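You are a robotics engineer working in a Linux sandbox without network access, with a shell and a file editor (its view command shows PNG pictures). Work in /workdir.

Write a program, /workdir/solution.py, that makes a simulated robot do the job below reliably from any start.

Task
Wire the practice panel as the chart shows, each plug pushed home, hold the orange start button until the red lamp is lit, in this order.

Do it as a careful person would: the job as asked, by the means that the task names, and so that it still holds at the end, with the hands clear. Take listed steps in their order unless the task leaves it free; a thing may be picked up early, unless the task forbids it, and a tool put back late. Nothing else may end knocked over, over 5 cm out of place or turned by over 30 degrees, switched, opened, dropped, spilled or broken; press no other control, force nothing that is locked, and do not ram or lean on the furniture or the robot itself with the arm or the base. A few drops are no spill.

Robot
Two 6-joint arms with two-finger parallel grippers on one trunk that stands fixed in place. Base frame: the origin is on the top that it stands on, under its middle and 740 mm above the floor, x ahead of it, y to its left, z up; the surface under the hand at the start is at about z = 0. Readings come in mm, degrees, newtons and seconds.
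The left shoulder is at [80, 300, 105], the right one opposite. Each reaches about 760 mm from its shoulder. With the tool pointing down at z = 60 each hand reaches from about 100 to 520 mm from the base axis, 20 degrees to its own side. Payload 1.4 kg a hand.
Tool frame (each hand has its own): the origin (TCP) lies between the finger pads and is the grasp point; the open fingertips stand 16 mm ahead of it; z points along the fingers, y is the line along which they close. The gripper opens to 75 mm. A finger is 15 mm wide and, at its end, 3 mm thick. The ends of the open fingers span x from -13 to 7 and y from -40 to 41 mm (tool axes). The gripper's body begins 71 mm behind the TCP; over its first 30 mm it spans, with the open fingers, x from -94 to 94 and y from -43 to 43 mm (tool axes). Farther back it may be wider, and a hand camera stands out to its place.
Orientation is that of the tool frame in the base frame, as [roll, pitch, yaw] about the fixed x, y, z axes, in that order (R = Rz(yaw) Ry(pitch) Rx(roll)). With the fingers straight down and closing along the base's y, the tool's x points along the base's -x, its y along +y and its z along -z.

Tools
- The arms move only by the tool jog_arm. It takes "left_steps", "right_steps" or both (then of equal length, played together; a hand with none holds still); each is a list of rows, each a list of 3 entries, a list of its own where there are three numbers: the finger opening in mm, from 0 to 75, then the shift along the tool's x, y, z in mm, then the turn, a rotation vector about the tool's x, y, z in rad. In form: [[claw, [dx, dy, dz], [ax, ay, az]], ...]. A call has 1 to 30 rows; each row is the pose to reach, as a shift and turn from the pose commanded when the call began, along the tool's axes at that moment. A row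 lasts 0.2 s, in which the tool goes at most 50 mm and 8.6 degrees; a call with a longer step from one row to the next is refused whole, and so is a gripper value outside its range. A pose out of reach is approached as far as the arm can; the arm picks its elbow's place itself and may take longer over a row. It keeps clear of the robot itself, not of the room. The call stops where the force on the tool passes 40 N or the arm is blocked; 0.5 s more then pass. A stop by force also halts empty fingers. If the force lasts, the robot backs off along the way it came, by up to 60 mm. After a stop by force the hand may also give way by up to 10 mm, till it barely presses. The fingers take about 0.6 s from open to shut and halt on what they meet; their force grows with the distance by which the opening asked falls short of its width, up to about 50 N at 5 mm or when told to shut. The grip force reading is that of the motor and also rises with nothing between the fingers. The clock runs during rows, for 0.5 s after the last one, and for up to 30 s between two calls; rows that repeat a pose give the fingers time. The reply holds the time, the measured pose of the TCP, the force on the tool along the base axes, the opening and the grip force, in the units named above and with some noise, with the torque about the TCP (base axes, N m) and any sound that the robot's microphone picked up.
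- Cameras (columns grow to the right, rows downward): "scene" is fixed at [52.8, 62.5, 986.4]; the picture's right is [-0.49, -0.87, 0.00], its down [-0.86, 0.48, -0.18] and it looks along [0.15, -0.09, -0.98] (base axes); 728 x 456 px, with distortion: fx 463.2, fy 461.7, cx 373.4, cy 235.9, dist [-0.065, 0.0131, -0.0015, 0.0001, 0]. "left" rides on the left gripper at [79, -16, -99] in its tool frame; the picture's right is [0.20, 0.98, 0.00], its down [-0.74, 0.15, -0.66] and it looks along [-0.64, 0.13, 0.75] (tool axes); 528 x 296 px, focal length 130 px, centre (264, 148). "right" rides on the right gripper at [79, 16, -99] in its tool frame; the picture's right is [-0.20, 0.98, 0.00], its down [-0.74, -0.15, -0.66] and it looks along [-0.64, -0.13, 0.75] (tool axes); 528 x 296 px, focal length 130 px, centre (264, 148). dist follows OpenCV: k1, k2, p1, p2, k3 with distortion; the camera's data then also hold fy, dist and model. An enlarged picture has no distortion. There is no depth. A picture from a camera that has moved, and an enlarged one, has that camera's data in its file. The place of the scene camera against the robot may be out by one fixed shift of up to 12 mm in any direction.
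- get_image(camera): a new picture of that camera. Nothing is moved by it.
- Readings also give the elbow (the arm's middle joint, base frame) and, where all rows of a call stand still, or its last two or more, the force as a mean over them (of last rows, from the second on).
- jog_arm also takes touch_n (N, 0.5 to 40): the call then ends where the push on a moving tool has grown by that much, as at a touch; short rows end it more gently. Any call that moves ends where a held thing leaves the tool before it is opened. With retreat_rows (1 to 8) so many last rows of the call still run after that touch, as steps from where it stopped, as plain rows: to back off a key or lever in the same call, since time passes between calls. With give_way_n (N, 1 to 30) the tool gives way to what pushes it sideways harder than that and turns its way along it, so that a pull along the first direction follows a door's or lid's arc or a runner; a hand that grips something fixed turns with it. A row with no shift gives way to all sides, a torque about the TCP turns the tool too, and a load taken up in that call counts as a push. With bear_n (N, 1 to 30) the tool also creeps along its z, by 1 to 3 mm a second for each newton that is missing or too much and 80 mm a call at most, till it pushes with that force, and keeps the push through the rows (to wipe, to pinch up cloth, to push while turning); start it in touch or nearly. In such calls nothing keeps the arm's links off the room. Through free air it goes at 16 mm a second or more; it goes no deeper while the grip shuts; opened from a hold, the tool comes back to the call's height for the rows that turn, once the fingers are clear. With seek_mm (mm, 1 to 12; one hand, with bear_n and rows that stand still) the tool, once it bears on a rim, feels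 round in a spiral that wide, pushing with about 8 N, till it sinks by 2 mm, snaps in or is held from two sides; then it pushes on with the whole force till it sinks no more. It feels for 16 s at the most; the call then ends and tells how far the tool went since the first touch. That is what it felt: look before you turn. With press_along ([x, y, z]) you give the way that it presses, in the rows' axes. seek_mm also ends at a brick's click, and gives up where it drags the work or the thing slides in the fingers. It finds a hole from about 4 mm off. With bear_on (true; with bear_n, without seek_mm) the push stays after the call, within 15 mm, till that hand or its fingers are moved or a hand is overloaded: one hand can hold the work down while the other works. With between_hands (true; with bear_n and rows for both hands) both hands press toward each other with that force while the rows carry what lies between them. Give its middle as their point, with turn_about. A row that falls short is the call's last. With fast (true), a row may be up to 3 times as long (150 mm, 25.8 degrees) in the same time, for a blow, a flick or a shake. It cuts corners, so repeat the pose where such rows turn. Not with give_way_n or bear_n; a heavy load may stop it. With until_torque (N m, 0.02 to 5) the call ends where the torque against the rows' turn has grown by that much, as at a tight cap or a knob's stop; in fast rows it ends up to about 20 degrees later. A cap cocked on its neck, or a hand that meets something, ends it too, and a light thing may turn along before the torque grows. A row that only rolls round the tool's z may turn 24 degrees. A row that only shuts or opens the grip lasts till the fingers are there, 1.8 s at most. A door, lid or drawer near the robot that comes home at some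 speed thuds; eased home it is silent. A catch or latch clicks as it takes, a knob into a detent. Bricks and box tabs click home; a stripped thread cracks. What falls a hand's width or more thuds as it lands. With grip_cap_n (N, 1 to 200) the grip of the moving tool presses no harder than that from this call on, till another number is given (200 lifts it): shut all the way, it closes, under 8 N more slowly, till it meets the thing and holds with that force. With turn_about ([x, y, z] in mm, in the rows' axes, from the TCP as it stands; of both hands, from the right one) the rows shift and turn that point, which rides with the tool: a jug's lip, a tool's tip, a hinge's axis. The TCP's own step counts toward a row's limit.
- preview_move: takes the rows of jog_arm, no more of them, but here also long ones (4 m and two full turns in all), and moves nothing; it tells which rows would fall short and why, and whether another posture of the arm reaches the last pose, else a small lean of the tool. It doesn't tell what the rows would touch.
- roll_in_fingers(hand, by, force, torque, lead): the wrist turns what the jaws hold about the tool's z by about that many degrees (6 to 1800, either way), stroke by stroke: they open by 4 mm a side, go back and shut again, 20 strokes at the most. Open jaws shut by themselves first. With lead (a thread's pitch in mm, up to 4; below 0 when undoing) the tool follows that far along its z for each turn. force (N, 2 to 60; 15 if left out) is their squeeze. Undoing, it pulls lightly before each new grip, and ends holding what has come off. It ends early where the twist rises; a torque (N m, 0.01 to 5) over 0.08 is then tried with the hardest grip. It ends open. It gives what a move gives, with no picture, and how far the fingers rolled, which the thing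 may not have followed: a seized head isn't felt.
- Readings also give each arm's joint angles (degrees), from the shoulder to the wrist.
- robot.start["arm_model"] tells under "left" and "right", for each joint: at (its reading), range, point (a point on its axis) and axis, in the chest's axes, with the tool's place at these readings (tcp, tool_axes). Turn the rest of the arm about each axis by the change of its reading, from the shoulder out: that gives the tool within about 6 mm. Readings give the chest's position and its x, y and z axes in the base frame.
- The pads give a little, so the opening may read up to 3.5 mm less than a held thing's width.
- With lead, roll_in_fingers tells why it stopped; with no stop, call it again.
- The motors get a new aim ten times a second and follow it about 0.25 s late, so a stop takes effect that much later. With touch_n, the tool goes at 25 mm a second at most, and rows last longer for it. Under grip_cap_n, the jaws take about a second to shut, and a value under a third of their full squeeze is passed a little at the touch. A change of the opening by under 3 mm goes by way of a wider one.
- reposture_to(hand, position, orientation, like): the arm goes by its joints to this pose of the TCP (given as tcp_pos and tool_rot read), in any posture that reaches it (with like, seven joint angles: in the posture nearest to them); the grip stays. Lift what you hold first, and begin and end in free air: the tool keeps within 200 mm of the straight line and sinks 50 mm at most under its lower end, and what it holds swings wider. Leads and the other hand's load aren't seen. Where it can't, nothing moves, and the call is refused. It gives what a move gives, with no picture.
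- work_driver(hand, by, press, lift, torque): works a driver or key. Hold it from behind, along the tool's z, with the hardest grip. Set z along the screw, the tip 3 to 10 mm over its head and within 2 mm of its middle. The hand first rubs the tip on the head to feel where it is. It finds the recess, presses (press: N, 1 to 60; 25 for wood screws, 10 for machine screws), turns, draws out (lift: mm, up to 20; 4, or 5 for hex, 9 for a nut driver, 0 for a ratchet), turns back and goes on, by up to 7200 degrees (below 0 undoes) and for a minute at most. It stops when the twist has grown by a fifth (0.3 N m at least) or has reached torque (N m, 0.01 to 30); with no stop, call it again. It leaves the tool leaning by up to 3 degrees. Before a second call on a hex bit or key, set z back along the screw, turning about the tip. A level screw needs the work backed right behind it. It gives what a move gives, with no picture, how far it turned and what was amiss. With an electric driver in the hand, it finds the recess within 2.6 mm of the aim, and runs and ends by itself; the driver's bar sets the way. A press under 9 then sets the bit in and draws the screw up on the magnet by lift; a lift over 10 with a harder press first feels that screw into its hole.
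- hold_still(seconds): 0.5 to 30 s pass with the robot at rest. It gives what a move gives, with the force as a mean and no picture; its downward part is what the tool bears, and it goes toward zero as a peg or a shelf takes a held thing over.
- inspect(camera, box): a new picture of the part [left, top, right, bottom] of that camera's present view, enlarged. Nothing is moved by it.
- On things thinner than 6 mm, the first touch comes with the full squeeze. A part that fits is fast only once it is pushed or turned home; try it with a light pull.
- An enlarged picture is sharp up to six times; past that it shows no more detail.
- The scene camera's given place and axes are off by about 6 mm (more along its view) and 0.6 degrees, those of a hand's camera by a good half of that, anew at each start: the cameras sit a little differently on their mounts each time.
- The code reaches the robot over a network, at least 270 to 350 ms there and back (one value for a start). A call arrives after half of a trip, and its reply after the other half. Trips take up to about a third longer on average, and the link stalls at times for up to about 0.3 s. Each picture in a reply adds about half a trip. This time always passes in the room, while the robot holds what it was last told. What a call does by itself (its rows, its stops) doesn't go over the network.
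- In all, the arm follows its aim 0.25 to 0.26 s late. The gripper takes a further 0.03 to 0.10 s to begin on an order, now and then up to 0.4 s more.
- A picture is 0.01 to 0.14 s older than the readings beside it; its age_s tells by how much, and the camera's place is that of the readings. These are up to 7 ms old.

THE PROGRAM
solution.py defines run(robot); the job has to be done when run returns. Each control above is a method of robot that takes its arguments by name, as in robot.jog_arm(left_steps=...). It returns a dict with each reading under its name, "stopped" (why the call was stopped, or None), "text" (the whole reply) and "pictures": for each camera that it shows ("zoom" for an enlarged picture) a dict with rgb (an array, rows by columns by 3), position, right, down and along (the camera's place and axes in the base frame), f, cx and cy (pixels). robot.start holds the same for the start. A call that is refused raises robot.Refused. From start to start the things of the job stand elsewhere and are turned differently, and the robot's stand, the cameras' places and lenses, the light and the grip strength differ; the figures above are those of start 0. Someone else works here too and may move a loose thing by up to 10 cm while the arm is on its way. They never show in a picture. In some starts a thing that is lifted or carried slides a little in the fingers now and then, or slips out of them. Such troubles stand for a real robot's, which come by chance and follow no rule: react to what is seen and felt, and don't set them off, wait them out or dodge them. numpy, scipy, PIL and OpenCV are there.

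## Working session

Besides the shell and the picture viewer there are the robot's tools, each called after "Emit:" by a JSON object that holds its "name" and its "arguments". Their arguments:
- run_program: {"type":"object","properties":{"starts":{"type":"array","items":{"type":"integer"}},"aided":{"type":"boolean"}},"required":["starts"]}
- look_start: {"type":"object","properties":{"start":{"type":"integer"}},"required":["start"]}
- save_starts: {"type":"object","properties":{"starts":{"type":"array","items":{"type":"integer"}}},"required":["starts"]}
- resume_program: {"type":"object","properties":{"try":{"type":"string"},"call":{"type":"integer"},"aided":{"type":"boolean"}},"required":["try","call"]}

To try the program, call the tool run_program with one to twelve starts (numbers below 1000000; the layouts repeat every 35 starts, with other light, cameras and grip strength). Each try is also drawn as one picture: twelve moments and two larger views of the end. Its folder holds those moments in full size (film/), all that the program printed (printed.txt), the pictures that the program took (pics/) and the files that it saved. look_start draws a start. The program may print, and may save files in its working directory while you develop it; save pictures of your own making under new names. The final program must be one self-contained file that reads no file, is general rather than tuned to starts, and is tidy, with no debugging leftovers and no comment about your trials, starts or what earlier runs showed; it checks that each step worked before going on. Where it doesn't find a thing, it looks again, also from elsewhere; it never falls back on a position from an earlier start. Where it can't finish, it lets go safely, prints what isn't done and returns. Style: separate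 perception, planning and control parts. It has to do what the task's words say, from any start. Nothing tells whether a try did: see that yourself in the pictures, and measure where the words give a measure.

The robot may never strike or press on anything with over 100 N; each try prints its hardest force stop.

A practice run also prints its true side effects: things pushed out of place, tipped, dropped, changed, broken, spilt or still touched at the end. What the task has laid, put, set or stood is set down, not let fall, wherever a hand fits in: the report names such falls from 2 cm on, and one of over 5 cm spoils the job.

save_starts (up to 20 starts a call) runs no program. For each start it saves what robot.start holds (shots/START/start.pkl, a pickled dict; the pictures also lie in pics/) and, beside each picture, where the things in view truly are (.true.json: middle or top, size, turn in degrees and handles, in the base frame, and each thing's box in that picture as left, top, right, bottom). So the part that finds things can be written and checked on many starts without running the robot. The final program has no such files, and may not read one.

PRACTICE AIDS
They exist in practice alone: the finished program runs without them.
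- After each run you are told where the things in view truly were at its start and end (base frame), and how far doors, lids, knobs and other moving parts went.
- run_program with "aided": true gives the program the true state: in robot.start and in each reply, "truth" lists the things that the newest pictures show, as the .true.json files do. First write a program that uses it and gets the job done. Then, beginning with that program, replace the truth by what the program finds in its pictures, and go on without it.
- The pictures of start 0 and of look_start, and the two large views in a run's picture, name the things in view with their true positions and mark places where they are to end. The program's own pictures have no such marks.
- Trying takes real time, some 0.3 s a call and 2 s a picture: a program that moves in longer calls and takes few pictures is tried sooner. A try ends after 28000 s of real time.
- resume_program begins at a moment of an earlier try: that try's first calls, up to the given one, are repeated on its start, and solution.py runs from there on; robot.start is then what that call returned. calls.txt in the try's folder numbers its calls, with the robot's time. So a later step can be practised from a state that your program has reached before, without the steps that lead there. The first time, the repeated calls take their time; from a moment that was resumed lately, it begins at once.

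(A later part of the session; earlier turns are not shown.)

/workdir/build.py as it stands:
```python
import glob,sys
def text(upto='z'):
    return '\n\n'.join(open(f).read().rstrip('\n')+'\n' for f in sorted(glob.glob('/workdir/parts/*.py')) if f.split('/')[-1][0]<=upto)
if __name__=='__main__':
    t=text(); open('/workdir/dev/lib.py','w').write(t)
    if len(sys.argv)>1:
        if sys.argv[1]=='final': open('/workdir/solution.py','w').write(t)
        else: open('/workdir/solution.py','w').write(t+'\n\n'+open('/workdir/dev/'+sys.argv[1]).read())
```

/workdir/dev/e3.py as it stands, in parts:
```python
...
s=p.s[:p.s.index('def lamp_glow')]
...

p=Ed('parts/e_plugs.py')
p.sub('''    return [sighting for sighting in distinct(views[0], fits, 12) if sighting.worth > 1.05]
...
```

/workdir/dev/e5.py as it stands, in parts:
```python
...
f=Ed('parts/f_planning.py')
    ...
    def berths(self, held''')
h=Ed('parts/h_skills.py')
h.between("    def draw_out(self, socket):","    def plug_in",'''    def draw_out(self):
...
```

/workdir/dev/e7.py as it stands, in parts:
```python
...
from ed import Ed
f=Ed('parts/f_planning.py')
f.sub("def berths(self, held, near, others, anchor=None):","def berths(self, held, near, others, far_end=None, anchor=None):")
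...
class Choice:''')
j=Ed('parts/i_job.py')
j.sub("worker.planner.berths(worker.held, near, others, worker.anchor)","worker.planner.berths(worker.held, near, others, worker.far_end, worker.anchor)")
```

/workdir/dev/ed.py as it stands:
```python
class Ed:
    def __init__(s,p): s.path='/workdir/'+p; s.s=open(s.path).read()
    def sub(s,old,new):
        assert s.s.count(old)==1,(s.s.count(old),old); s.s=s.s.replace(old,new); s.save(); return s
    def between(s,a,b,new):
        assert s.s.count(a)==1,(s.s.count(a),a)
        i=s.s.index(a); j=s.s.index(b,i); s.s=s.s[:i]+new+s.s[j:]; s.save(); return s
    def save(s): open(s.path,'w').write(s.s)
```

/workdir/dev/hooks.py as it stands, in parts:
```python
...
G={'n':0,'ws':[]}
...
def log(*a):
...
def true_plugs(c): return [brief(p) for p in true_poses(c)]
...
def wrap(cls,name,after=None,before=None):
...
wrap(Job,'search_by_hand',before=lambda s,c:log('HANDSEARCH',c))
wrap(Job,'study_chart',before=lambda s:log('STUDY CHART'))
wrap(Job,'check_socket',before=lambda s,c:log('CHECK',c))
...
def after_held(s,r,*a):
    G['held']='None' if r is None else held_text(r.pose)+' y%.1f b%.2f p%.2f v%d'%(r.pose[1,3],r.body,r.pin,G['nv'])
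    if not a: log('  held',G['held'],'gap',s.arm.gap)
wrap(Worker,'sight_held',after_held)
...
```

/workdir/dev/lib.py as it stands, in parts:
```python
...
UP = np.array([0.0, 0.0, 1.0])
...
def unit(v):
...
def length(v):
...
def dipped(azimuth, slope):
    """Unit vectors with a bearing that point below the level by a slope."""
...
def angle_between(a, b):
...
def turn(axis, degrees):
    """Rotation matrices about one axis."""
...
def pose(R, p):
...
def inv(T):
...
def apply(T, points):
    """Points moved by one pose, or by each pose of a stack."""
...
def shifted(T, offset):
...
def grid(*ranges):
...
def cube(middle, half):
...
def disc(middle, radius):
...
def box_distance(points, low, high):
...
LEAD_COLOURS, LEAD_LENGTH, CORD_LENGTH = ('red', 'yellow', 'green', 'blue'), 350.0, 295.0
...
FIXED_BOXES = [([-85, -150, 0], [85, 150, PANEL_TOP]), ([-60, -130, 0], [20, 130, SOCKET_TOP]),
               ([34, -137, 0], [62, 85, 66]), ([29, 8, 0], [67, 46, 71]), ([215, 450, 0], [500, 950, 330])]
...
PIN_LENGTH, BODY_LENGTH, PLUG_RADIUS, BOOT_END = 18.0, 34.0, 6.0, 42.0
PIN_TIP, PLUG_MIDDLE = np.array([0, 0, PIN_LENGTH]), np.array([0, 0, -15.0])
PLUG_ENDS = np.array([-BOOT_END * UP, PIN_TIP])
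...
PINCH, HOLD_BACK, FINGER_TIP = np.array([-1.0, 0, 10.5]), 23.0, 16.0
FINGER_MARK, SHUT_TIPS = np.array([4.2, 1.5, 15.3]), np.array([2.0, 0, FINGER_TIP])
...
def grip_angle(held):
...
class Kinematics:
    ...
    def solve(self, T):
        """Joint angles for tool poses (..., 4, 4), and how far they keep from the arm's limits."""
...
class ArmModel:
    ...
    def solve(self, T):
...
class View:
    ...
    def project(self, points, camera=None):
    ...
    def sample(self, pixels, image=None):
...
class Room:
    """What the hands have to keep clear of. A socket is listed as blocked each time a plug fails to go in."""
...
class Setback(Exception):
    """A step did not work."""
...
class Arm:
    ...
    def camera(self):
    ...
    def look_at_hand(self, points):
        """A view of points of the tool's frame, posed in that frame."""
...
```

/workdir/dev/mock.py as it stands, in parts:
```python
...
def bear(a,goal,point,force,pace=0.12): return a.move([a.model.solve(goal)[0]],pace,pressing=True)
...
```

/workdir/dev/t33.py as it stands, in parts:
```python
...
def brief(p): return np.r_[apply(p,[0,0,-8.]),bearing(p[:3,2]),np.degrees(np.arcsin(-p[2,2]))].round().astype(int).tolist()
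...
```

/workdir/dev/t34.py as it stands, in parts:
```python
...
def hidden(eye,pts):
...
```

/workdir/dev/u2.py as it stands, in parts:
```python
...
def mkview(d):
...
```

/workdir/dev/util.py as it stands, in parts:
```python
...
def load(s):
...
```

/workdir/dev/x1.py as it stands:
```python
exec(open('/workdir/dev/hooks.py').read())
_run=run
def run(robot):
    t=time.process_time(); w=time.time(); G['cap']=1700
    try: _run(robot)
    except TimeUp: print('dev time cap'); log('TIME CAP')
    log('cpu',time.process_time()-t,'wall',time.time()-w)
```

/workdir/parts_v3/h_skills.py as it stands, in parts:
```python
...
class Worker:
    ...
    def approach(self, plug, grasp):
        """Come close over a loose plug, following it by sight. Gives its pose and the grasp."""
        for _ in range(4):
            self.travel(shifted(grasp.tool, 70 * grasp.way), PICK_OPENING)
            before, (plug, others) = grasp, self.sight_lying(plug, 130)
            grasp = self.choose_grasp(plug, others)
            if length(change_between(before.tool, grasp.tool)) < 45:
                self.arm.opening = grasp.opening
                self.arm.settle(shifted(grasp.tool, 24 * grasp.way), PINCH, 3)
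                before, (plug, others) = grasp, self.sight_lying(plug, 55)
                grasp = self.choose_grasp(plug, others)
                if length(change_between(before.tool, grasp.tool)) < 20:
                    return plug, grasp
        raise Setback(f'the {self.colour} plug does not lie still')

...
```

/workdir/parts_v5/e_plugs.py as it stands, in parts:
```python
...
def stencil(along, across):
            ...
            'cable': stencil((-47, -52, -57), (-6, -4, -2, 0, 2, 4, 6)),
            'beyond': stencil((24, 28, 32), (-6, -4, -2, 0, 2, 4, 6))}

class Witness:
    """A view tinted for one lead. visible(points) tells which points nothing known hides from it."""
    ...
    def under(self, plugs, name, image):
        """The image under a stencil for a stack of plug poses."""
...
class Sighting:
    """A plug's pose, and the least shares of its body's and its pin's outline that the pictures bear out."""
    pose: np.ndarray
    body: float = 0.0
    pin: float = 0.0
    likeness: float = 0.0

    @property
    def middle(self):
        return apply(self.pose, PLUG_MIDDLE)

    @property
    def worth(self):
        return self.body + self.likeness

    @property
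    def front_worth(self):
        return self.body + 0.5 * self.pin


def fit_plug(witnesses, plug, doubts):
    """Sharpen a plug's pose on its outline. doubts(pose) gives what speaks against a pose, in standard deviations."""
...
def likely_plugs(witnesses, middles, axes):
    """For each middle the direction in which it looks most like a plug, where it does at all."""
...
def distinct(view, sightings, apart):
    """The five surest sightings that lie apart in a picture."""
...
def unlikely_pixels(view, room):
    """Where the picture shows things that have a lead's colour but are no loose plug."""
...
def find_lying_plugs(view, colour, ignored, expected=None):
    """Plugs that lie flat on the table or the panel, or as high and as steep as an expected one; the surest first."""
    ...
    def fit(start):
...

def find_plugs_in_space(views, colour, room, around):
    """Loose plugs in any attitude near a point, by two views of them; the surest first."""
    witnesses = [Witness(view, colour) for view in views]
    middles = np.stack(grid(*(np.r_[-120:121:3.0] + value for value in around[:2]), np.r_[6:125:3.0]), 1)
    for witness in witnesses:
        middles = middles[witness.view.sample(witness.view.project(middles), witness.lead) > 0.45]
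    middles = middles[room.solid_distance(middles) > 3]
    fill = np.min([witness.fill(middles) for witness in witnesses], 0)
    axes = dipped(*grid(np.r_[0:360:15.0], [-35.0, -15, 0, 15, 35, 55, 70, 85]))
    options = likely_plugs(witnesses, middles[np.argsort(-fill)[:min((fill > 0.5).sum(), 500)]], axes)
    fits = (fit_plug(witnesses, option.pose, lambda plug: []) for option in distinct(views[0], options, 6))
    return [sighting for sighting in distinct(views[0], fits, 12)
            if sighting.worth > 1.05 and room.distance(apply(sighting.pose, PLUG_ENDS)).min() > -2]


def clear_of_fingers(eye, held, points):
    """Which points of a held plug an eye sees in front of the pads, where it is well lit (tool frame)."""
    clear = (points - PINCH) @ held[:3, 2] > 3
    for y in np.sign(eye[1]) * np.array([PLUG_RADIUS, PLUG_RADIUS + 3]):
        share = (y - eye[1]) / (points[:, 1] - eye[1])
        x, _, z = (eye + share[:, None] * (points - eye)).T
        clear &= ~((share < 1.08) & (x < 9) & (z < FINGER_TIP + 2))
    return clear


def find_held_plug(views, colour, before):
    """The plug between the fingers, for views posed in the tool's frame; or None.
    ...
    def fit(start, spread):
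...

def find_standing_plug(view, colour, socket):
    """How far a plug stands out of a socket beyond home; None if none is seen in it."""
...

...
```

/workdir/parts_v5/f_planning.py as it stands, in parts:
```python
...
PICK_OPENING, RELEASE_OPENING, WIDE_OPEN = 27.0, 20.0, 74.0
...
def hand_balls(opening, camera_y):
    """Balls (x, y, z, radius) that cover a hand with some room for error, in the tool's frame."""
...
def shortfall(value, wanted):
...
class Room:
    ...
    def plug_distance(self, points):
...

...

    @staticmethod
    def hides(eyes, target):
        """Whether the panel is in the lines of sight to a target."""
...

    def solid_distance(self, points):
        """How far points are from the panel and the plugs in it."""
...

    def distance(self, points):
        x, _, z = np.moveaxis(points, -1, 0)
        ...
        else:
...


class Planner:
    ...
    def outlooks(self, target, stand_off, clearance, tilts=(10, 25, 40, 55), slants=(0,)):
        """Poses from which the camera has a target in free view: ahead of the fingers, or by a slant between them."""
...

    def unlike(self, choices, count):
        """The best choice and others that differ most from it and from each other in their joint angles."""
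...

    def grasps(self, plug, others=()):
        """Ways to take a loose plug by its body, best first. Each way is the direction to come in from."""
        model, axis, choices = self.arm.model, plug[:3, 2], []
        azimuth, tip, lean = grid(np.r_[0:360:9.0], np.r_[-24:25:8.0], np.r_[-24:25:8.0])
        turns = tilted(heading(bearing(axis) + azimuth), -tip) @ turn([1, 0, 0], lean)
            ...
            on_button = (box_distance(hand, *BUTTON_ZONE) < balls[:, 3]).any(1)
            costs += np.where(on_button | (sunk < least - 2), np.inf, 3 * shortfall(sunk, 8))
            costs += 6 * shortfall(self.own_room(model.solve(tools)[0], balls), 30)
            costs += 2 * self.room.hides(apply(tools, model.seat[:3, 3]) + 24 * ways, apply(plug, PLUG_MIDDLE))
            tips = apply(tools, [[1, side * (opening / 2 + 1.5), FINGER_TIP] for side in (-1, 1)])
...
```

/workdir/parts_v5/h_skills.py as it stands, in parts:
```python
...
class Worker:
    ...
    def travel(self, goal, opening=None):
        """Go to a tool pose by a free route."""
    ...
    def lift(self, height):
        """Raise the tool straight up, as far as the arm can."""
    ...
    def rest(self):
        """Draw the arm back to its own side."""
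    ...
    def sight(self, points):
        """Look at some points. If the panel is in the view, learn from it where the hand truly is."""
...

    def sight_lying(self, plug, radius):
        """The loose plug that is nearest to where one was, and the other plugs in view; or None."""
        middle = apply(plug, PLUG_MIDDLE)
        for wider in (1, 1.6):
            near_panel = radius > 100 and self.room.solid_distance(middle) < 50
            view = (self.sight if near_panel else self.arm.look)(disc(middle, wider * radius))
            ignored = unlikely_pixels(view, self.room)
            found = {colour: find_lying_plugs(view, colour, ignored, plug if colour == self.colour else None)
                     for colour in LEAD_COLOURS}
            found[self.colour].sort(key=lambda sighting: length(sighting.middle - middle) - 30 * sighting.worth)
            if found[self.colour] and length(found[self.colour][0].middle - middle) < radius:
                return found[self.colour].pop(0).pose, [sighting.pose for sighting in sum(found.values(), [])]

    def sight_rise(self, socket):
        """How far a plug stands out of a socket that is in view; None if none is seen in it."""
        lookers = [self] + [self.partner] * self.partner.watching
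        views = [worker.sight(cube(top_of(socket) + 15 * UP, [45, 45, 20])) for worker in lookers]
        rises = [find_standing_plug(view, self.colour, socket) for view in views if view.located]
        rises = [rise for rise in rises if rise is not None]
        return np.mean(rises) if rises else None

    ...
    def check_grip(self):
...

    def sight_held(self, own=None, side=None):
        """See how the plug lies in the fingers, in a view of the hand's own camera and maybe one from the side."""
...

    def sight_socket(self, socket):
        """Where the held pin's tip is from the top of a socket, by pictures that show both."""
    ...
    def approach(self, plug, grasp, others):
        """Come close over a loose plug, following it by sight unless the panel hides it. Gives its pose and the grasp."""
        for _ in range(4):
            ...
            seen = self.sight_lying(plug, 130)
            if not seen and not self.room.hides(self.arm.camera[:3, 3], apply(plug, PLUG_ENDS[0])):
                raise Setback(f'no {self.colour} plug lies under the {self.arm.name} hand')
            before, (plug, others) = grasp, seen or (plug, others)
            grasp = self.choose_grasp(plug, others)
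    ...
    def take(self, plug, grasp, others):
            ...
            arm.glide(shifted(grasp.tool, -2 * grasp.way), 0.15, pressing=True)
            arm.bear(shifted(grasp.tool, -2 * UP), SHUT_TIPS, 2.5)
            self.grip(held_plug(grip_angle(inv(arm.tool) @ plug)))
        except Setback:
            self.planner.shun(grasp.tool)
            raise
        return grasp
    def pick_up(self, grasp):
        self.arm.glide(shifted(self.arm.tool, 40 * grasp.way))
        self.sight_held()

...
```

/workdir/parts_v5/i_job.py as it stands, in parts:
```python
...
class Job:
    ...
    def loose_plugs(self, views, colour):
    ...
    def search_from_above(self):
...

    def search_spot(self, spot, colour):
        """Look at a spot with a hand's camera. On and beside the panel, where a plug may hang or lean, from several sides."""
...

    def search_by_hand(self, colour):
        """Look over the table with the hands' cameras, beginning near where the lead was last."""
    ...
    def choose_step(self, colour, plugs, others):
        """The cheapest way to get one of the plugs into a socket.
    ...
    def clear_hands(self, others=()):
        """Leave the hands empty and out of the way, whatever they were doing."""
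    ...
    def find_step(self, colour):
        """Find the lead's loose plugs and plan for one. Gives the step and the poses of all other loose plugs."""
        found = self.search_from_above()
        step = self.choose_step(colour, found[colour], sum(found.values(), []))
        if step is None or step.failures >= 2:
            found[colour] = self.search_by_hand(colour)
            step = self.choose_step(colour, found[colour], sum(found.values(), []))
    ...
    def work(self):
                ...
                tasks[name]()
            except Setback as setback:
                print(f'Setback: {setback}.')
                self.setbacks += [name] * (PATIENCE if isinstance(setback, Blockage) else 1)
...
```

```bash
cd /workdir && cat > dev/e6.py <<'EOF'
from ed import Ed
e=Ed('parts/e_plugs.py')
e.sub("""'beyond': stencil((24, 28, 32), (-6, -4, -2, 0, 2, 4, 6))}""",
"""'beyond': stencil((24, 28, 32), (-6, -4, -2, 0, 2, 4, 6)),
            'head': stencil((-2, -5, -8), (-2, 0, 2)), 'shank': stencil((4, 6, 8, 10, 12), (-1, 0, 1))}""")
e.sub('''    @property
    def front_worth(self):''','''    @property
    def whole_worth(self):
        return self.worth + 0.25 * self.pin

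    @property
    def front_worth(self):''')
e.between('def find_plugs_in_space(','def clear_of_fingers(','''def past_panel(eyes, targets):
    """How far lines of sight pass from the panel; below 0 where it hides their targets."""
    points = targets[..., None, :] + np.linspace(0.1, 1, 30)[:, None] ** 2 * (eyes - targets)[..., None, :]
    return box_distance(points, *FIXED_BOXES[0]).min(-1)


def bears_out(view, colour, plug):
    """Whether a plug's body has the lead's colour in a view, as far as the panel leaves it to be seen."""
    points = apply(plug, np.r_[-4:-31:-3.0][:, None] * UP)
    points = points[past_panel(view.eye, points) > 3]
    return len(points) < 2 or Witness(view, colour).fill(points).mean() > 0.4


def fits_in_space(views, colour, room, around, reach):
    """Plugs in any attitude that two views may show within reach of a point. The likeliest are tried both ways round."""
    witnesses = [Witness(view, colour, lambda points, eye=view.eye: past_panel(eye, points) > -0.5) for view in views]
    middles = np.stack(grid(*(np.r_[-reach:reach + 1:3.0] + value for value in around[:2]), np.r_[6:125:3.0]), 1)
    for witness in witnesses:
        middles = middles[witness.view.sample(witness.view.project(middles), witness.lead) > 0.45]
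    middles = middles[room.solid_distance(middles) > 3]
    fill = np.min([witness.fill(middles) for witness in witnesses], 0)
    axes = dipped(*grid(np.r_[0:360:15.0], [-35.0, -15, 0, 15, 35, 55, 70, 85]))
    options = likely_plugs(witnesses, middles[np.argsort(-fill)[:min((fill > 0.5).sum(), 400)]], axes)
    starts = [option.pose for option in distinct(views[0], options, 6)]
    starts += [start @ pose(turn([0, 1, 0], 180.0), -BODY_LENGTH * UP) for start in starts[:2]]
    fits = (fit_plug(witnesses, start, lambda plug: []) for start in starts)
    return [fit for fit in fits if fit.whole_worth > 1.15 and room.distance(apply(fit.pose, PLUG_ENDS)).min() > -2]


def find_plug_in_space(views, colour, room, around, reach):
    """A list of the surest loose plug in any attitude near a point, by pairs of views; empty if they show none."""
    pairs = [pair for pair in combinations(views, 2) if angle_between(*(view.eye - around for view in pair)) > 15]
    fits = [fit for pair in pairs for fit in fits_in_space(pair, colour, room, around, reach)]
    return [fit.pose for fit in sorted(fits, key=lambda fit: 0.15 * length(fit.middle - around) / reach - fit.whole_worth)[:1]]


''')
e.sub('''def find_standing_plug(''','''def is_reversed(view, colour, sighting):
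    """Whether it is a plug's boot and cord that are seen where its pin should be."""
    hues = view.rgb / (view.rgb.sum(2, np.float32, keepdims=True) + 30)
    head, shank = (Witness(view, colour).under(sighting.pose[None], name, hues)[0] for name in ('head', 'shank'))
    return sighting.pin < 0.45 and np.median(length(shank - np.median(head, 0))) < 0.06


def find_standing_plug(''')

e=Ed('parts/f_planning.py')
e.between('''    @staticmethod
    def hides(''','    def solid_distance(','')
e.sub('''    def distance(self, points):''','''    def crowds(self, plug):
        """Whether a loose plug is so near the panel that it may hang or lean, or be partly hidden."""
        return self.solid_distance(apply(plug, PLUG_ENDS)).min() < 35

    def distance(self, points):''')
e.between('    def unlike(','    def grasps(','''    def vantages(self, target):
        """Three outlooks that have a place on the table in view past the panel, from the most different sides."""
        choices = self.outlooks(target, [130.0, 180.0], 35)
        for choice in choices:
            eye = apply(choice.tool, self.arm.model.seat[:3, 3])
            choice.way, choice.cost = unit(eye - target), choice.cost + 6 * (past_panel(eye, target) < 3)
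        choices.sort(key=lambda choice: choice.cost)
        return self.unlike(choices, 3, np.degrees([choice.way for choice in choices]))

    def unlike(self, choices, count, marks=None):
        """The best choice and others that differ most from it and from each other: in some marks, or in joint angles."""
        if marks is None:
            marks = self.arm.model.solve(np.array([choice.tool for choice in choices]).reshape(-1, 4, 4))[0]
        costs, taken = np.array([choice.cost for choice in choices]), [0][:len(choices)]
        while 0 < len(taken) < min(count, len(choices)):
            taken.append(int((length(marks[:, None] - marks[taken]).min(1) - 12 * costs).argmax()))
        return [choices[i] for i in taken]

''')
e.sub("""        model, axis, choices = self.arm.model, plug[:3, 2], []
""","""        model, axis, shut, choices = self.arm.model, plug[:3, 2], hand_balls(0, 0), []
""")
e.sub("""            costs += np.where(on_button | (sunk < least - 2), np.inf, 3 * shortfall(sunk, 8))
""","""            on_seated = (self.room.plug_distance(apply(tools, shut[:, :3])) < shut[:, 3]).any(1)
            costs += np.where(on_button | on_seated | (sunk < least - 2), np.inf, 3 * shortfall(sunk, 8))
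""")
e.sub("costs += 2 * self.room.hides(apply(tools, model.seat[:3, 3]) + 24 * ways, apply(plug, PLUG_MIDDLE))",
      "costs += 2 * (past_panel(apply(tools, model.seat[:3, 3]) + 24 * ways, apply(plug, PLUG_MIDDLE)) < 3)")

e=Ed('parts/h_skills.py')
e.between('    def sight_lying(','    def sight_rise(','''    def sight_lying(self, plug, radius):
        """The loose plug that is nearest to where one was, and the other plugs in view; or None.

        Beside the panel a single view may mislead, so there the known pose stands while the view bears it out."""
        middle, crowded = apply(plug, PLUG_MIDDLE), self.room.crowds(plug)
        for wider in (1, 1.6):
            near_panel = radius > 100 and self.room.solid_distance(middle) < 60
            view = (self.sight if near_panel else self.arm.look)(disc(middle, wider * radius))
            ignored = unlikely_pixels(view, self.room)
            found = {colour: find_lying_plugs(view, colour, ignored, plug if colour == self.colour else None)
                     for colour in LEAD_COLOURS}
            own = sorted(found.pop(self.colour), key=lambda sighting: length(sighting.middle - middle) - 30 * sighting.worth)
            off, askew = (length(own[0].middle - middle), angle_between(own[0].pose[:3, 2], plug[:3, 2])) if own else (radius, 0)
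            others = [sighting.pose for sighting in sum(found.values(), own[1:])]
            if crowded and (off > 7 or askew > 15) and bears_out(view, self.colour, plug):
                return plug, others
            if off < radius:
                return own[0].pose, others

''')
e.between('    def sight_held(','    def sight_socket(','''    def sight_held(self, own, side=None):
        """See how the plug lies in the fingers, in a view of the hand's own camera and maybe one from the side."""
        self.check_grip()
        own.pose = self.arm.model.seat
        if side:
            side.pose = inv(self.arm.tool) @ side.pose
        for views in [[own, side], [side], [own]] if side else [[own]]:
            sighting = find_held_plug(views, self.colour, self.held)
            if sighting:
                self.held = sighting.pose
                return sighting

    def check_held(self):
        """Look at the plug in the fingers, and make sure that it is not held the wrong way round."""
        view = self.arm.look_at_hand(cube(PINCH + [12, 0, 10], [36, 12, 30]))
        sighting = self.sight_held(view)
        if sighting and grip_angle(self.held) > 0 and is_reversed(view, self.colour, sighting):
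            raise Setback(f'the {self.colour} plug is held the wrong way round')

''')
assert e.s.count('self.sight_held()')==4
e.s=e.s.replace('self.sight_held()','self.check_held()'); e.save()
e.sub('"""Come close over a loose plug, following it by sight unless the panel hides it. Gives its pose and the grasp."""','"""Come close over a loose plug, following it by sight. Gives its pose and the grasp."""')
e.sub("""            if not seen and not self.room.hides(self.arm.camera[:3, 3], apply(plug, PLUG_ENDS[0])):""","""            if not seen:""")
e.sub("before, (plug, others) = grasp, seen or (plug, others)","before, (plug, others) = grasp, seen")
e.sub("""            arm.bear(shifted(grasp.tool, -2 * UP), SHUT_TIPS, 2.5)
""","""            arm.bear(shifted(grasp.tool, -2 * UP), SHUT_TIPS, 2.5)
            if length((arm.tool - grasp.tool)[:2, 3]) > 7.5:
                self.lift(40)
                raise Setback(f'the {arm.name} hand was pushed aside')
""")

e=Ed('parts/i_job.py')
e.between('    def search_spot(','    def search_by_hand(','''    def look_around(self, spot, vantages=slice(3)):
        """Views of a place on the table from some of three sides, by the hand that gets there best."""
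        options = [(worker, worker.planner.vantages(spot)) for worker in self.workers]
        worker, choices = min(options, key=lambda option: sum(choice.cost - 99 for choice in option[1]))
        worker.partner.rest()
        views = []
        for choice in choices[vantages]:
            with suppress(Setback):
                worker.travel(choice.tool, WIDE_OPEN)
                views.append(worker.sight(cube(spot * [1, 1, 0] + 30 * UP, [110, 110, 30])))
        return views

    def verify(self, plug, colour):
        """A list of a sighted plug, looked at from several sides if it may hang or lean; empty if it is not there."""
        if not self.room.crowds(plug):
            return [plug]
        middle = apply(plug, PLUG_MIDDLE)
        return find_plug_in_space(self.look_around(middle), colour, self.room, middle, 48)

    def search_spot(self, spot, colour):
        """Look for plugs around a spot with a hand's camera: on and beside the panel from several sides."""
        side = self.setbacks.count(colour) % 3
        views = self.look_around(spot, slice(3) if self.room.solid_distance(spot) < 100 else slice(side, side + 1))
        guesses = self.loose_plugs(views, colour)[:2]
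        plugs = sum((self.verify(plug, colour) for plug in guesses), [])
        return plugs or sum((self.verify(plug, colour) for plug in find_plug_in_space(views, colour, self.room, spot, 120)), [])

''')
e.sub('''        found = self.search_from_above()
        step = self.choose_step(''','''        found = self.search_from_above()
        found[colour] = [(self.verify(plug, colour) or [plug])[0] for plug in found[colour]]
        self.clear_hands()
        step = self.choose_step(''')
e.sub('''            except Setback as setback:
                print(f'Setback: {setback}.')''','''            except (Setback, ValueError, cv2.error) as setback:
                print(f'Setback: {setback}.')''')
EOF
cd dev && python e6.py && cd .. && python build.py && grep -n "hides" parts/*.py; cat dev/mock.py | head -120
```

```text
parts/e_plugs.py:35:    """A view tinted for one lead. visible(points) tells which points nothing known hides from it."""
parts/e_plugs.py:218:    """How far lines of sight pass from the panel; below 0 where it hides their targets."""
from u2 import *
import lib,traceback
WIRING={'red':['+24 V','FUSE 1'],'yellow':['FUSE 2','START 13'],'green':['RUN X1','START 14'],'blue':['RUN X2','0 V']}
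class Robot:
    class Refused(Exception): pass
    def __init__(s,n):
        s.start=pickle.load(open('/workdir/shots/%d/start.pkl'%n,'rb')); s.r={k:v for k,v in s.start.items() if k.startswith(('left_','right_'))}; s.calls=0; s.rows=0
        s.plugs={c:true_plugs(n,c) for c in LEAD_COLOURS}; s.snap=False
    def jog_arm(s,left_steps=None,right_steps=None,**k):
        name,rows=('left',left_steps) if left_steps else ('right',right_steps); s.calls+=1; s.rows+=len(rows)+3
        assert 1<=len(rows)<=30
        prev=IDENTITY
        for o,d,a in rows:
            T=pose(from_rotvec(np.degrees(a)),d); c=change_between(prev,T); prev=T
            assert length(c[3:])<=50 and length(c[:3])<=8.6,c
        T0=pose(Rotation.from_euler('xyz',s.r[name+'_tool_rot'],degrees=True).as_matrix(),s.r[name+'_tcp_pos']); T=T0@prev
        s.r[name+'_tcp_pos']=T[:3,3].tolist(); s.r[name+'_tool_rot']=Rotation.from_matrix(T[:3,:3]).as_euler('xyz',degrees=True).tolist(); s.r[name+'_finger_gap']=11.2 if o==0 else o
        t='heard: snap' if s.snap else ''; s.snap=False
        return dict(s.r,stopped=None,text=t)
    def preview_move(s,**k): return dict(text='every row is in reach')
    def hold_still(s,seconds): return dict(s.r,stopped=None,text='')
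    def get_image(s,camera): return dict(text='',pictures={camera:s.start['pictures'][camera]})
    def inspect(s,camera,box): return dict(text='',pictures={'zoom':{k:v for k,v in s.start['pictures'][camera].items() if k!='dist'}})
R=None
def loc(v): v.located=True; return True
lib.locate_on_panel=loc
lib.find_camera_seat=lambda v,g:v.pose
lib.find_lying_plugs=lambda v,c,i,e=None:[Sighting(p,1,1,1) for p in R.plugs[c]]
lib.find_held_plug=lambda v,c,b:Sighting(b,1,1)
lib.find_standing_plug=lambda *a:0.
lib.unlikely_pixels=lambda *a:None
lib.lamp_is_lit=lambda *a:True
lib.Arm.FRICTION=np.full(6,1e-6); 
def bear(a,goal,point,force,pace=0.12): return a.move([a.model.solve(goal)[0]],pace,pressing=True)
lib.Arm.bear=bear
lib.ArmModel.learn=lambda s,q,c:s.sightings.append(0)
def study(job): job.wiring=WIRING; print('  study')
lib.Job.study_chart=study
_grip=Worker.grip
def grip(w,a):
    P=R.plugs[w.colour]
    if P: P.pop(int(np.argmin([length(p[:3,3]-w.arm.tool[:3,3]) for p in P])))
    _grip(w,a); R.log.append('%s%s%.0f'%(w.colour[0].upper(),w.arm.name[0],grip_angle(w.held)))
Worker.grip=grip
_lay=Worker.lay_down
def lay(w,b): h=w.held; _lay(w,b); R.plugs[w.colour].append(frame(b.way,UP,np.r_[(b.tool@h)[:2,3],6])); R.log.append('lay%s'%b.tool[:2,3].round())
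Worker.lay_down=lay
_drag=Worker.drag
def drag(w,t):
    h=w.held; r=_drag(w,t)
    if r: p=w.arm.tool@h; R.plugs[w.colour].append(frame(heading(bearing(p[:3,2])),UP,np.r_[p[:2,3],6]))
    R.log.append('drag%s'%(r and w.arm.tool[:2,3].round())); return r
Worker.drag=drag
_piv=Worker.pivot
def piv(w,t): _piv(w,t); R.log.append('p%.0f@%s'%(grip_angle(w.held),'%d,%d'%tuple(w.arm.tool[:2,3])))
_watch=Worker.watch
def watch(w,s):
    _watch(w,s); e=w.arm.camera[:3,3]-top_of(s); R.log.append('[%s az%.0f %s]'%(s,bearing(w.partner.arm.camera[:3,3]-top_of(s)),'s%.1f d%.0f e%.0f'%(abs(unit(e)@w.partner.arm.tool[:3,1]),length(e),-dip(e)) if w.watching else 'NOWATCH'))
Worker.watch=watch
Worker.pivot=piv
_glide=Arm.glide
def glide(a,goal,pace=.4,**o):
    if pace==0.1:
        f=sys._getframe(1); goal=shifted(f.f_locals['end'],-4*f.f_locals['way'])
    return _glide(a,goal,pace,**o)
Arm.glide=glide
_ph=Worker.push_home
def ph(w,s): R.snap=True; return _ph(w,s)
Worker.push_home=ph
if os.environ.get("HOOKS"): os.chdir("/tmp"); exec(open("/workdir/dev/hooks.py").read(),lib.__dict__)
for n in map(int,sys.argv[1:]):
    R=Robot(n); R.log=[]; t=time.time(); print('start',n)
    try: run(R)
    except Exception: traceback.print_exc()
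    print('  ',' '.join(R.log),'| calls',R.calls,'%.0fs sim'%(R.rows*.2),'%.0fs'%(time.time()-t),flush=True)
```

```bash
cd /workdir/dev && python - <<'EOF'
from ed import Ed
e=Ed('dev/hooks.py')
e.sub("""    if not a: log('  held',G['held'],'gap',s.arm.gap)""","""    if len(a)==1: log('  held',G['held'],'gap',s.arm.gap)""")
e.sub("wrap(Job,'study_chart'","""wrap(Job,'verify',lambda s,r,p,c:s.room.crowds(p) and log('VERIFY',c,brief(p),'->',[brief(x) for x in r],'true',true_plugs(c)))
_fis=fits_in_space
def fits_in_space(*a):
    r=_fis(*a); log('  pair',[(brief(f.pose),round(f.whole_worth,2)) for f in sorted(r,key=lambda f:-f.whole_worth)[:2]]); return r
wrap(Job,'study_chart'""")
e=Ed('dev/x1.py'); e.sub('1700','2600')
EOF
cat > t40.py <<'EOF'
from u2 import *
from multiprocessing import Pool
from t33 import brief
def one(case):
    run,c,p,vs,room=case; m=apply(p,[0,0,-8.]); t=time.process_time()
    r=find_plug_in_space([mkview(v) for v in vs[:3]],c,room,m+[9,-7,0],48)
    tx='%s %s %s n%d '%(run,c,brief(p),len(vs))
    for s in r: tx+='err %4.1f ang %3.0f/%3.0f'%(length(apply(s,[0,0,-8.])-m),angle_between(s[:3,2],p[:3,2]),angle_between(s[:3,2]*[-1,-1,1],p[:3,2]))
    return tx+' t%.1f'%(time.process_time()-t)
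if __name__=='__main__':
    print('crowded at start',[(s,c) for s in range(35) for c in LEAD_COLOURS for p in true_plugs(s,c) if Room(np.zeros(3)).crowds(p)])
    C=pickle.load(open('c33.pkl','rb')); seen=set(); D=[]
    for c in C:
        k=(c[0],tuple(np.round(np.array(brief(c[2])[:2])/8)))
        if k not in seen and not(c[0]=='026_start9' and c[3][0]['n']>700): seen.add(k); D.append(c)
    with Pool(2) as p:
        for r in p.imap(one,D): print(r)
EOF
timeout 500 python t40.py
```

```text
crowded at start [(0, 'yellow'), (0, 'yellow'), (1, 'yellow'), (2, 'yellow'), (3, 'green'), (4, 'red'), (4, 'yellow'), (6, 'green'), (7, 'green'), (10, 'yellow'), (10, 'yellow'), (11, 'green'), (13, 'blue'), (14, 'yellow'), (15, 'yellow'), (17, 'yellow'), (18, 'green'), (19, 'green'), (21, 'yellow'), (22, 'yellow'), (22, 'green'), (23, 'green'), (25, 'yellow'), (26, 'yellow'), (26, 'green'), (27, 'yellow'), (28, 'yellow'), (31, 'yellow'), (32, 'yellow'), (32, 'green'), (33, 'green'), (34, 'yellow')]
024_start0 yellow [-131, 70, 6, 165, 0] n3 err  0.9 ang   1/179 t4.3
024_start15 yellow [-33, 157, 6, 7, 0] n3 err  1.0 ang 180/  0 t4.1
024_start2 green [-134, -113, 6, -39, 0] n3 err  1.8 ang 178/  2 t2.6
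024_start30 green [-141, -160, 6, -94, 2] n3 err  0.6 ang   2/176 t2.9
026_start1 yellow [-143, 137, 6, 131, 0] n3 err  1.1 ang   0/180 t3.6
026_start12 yellow [64, 191, 6, -178, 0] n3 err  1.0 ang   1/179 t3.0
026_start13 blue [89, -171, 7, 87, 4] n2 err  4.1 ang 169/  3 t0.8
026_start22 yellow [-3, 192, 6, 148, 0] n2 err  0.7 ang   0/180 t1.4
026_start22 green [-121, -150, 6, -5, 0] n3 err  0.8 ang 175/  5 t2.3
026_start4 red [-116, 157, 6, -5, 0] n3 err  0.7 ang 180/  0 t2.3
026_start4 red [-117, 157, 6, -6, 0] n3 err  0.8 ang 180/  0 t2.6
026_start5 green [-41, -172, 6, 11, 0] n2 err  0.7 ang 179/  1 t0.7
026_start6 green [-88, -162, 6, 9, 0] n3 err  1.6 ang 180/  0 t2.1
026_start9 blue [90, -165, 7, 90, 0] n3 err  1.4 ang 178/  2 t2.0
031_start19 green [-16, -158, 6, 1, 0] n2 err  2.1 ang 177/  3 t0.7
031_start22 yellow [-3, 192, 6, 148, 0] n2 err  0.5 ang   0/180 t1.5
031_start22 green [-122, -154, 6, -2, 0] n3 err  1.4 ang 175/  5 t2.3
033_start115 yellow [-112, 165, 7, 161, 0] n3 err  1.1 ang   1/179 t2.7
033_start127 green [-119, -164, 6, -163, 0] n3 err  0.8 ang   5/175 t2.0
033_start128 yellow [-66, 209, 6, -177, 0] n3 err  0.8 ang   0/180 t3.5
033_start128 red [-122, 58, 6, -80, 2] n3 err  0.9 ang  93/ 87 t2.6
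033_start136 green [84, -206, 6, 146, 0] n2 err  0.6 ang   1/179 t0.8
033_start136 green [100, -98, 22, -68, 54] n3 err  0.5 ang   8/ 71 t1.9
033_start136 green [13, -171, 18, 119, 41] n6 err  2.0 ang  92/ 23 t1.9
033_start136 green [98, -141, 18, -83, 41] n4  t0.0
033_start136 green [107, -91, 20, -68, 48] n4 err  4.1 ang  13/ 80 t1.6
033_start136 yellow [64, 204, 6, -68, 0] n3 err  4.4 ang 173/  7 t2.4
033_start137 green [-38, -84, 58, 42, 0] n3 err  0.2 ang 180/  0 t2.4
033_start139 blue [28, 34, 64, 50, 24] n3 err  5.1 ang 132/ 11 t3.2
```

```bash
cd /workdir/dev && cat > t41.py <<'EOF'
from u2 import *
from multiprocessing import Pool
def job(run):
    out=[]; n=0
    for d in views(run):
        if d['kind']!='sight_held' or d.get('held') is None: continue
        v=mkview(d); v.pose=d['seat']; n+=1
        s=find_held_plug([v],d['colour'],d['held'])
        if s and grip_angle(s.pose)>0 and is_reversed(v,d['colour'],s): out.append((d['n'],d['colour'],round(grip_angle(s.pose))))
    return run,n,out
if __name__=='__main__':
    runs=[os.path.basename(p) for p in sorted(glob.glob('/workdir/runs/03[13]_start*')+glob.glob('/workdir/runs/026_start*'))]
    with Pool(2) as p:
        R=p.map(job,runs,1)
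    print(sum(r[1] for r in R),[r for r in R if r[2]])
EOF
timeout 280 python t41.py; HOOKS=1 timeout 280 python mock.py 0 22 2>&1 | cut -c1-600
```

```text
630 [('026_start6', 22, [(394, 'yellow', 28)]), ('026_start9', 17, [(578, 'blue', 29)]), ('033_start116', 17, [(600, 'blue', 5)]), ('033_start129', 21, [(348, 'red', 89), (360, 'red', 36)]), ('033_start137', 20, [(258, 'yellow', 109), (270, 'yellow', 55), (283, 'yellow', 26)])]
start 0
Setback: there is no place to turn the plug.
Setback: no loose red plug was found where a hand can take it.
Done: the panel is wired and the red lamp was lit.
   Gr90 p36@-88,-51 [START 14 az-117 s0.8 d282 e29] Gl98 p44@-73,-152 p25@-72,-154 [RUN X1 az108 s0.8 d281 e29] Br66 p25@-89,-127 [RUN X2 az-108 s0.7 d282 e29] Yl-90 lay[-43. 221.] Yl66 p25@-89,102 [FUSE 2 az148 s0.9 d281 e29] Yl114 lay[-155.   68.] Yl74 p25@-89,25 [START 13 az98 s0.7 d346 e34] Rl66 p25@57,154 [+24 V az158 s0.8 d345 e36] Br66 p25@89,-127 [0 V az-168 s0.8 d296 e21] | calls 296 883s sim 53s
start 22
Done: the panel is wired and the red lamp was lit.
   Gr63 p25@-43,-154 [RUN X1 az-168 s0.8 d345 e36] Gl-75 drag[-155. -118.] Gr90 p36@-44,-153 [START 14 az-167 s0.9 d281 e26] Br74 p25@43,-154 [RUN X2 az-178 s0.8 d345 e27] Yr-98 lay[-44. 220.] Yr66 p25@-57,154 [FUSE 2 az-128 s0.8 d281 e29] Yl82 p28@89,127 [START 13 az98 s0.8 d295 e27] Rl66 p25@-89,127 [+24 V az138 s0.8 d345 e36] Rr66 p25@-72,154 [FUSE 1 az-138 s0.9 d281 e29] Br74 p25@89,-127 [0 V az-178 s0.8 d330 e28] | calls 268 725s sim 39s
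```

```bash
cd /workdir && python build.py x1.py && rm -rf parts_v6 && cp -r parts parts_v6
```

```text
(no output)
```

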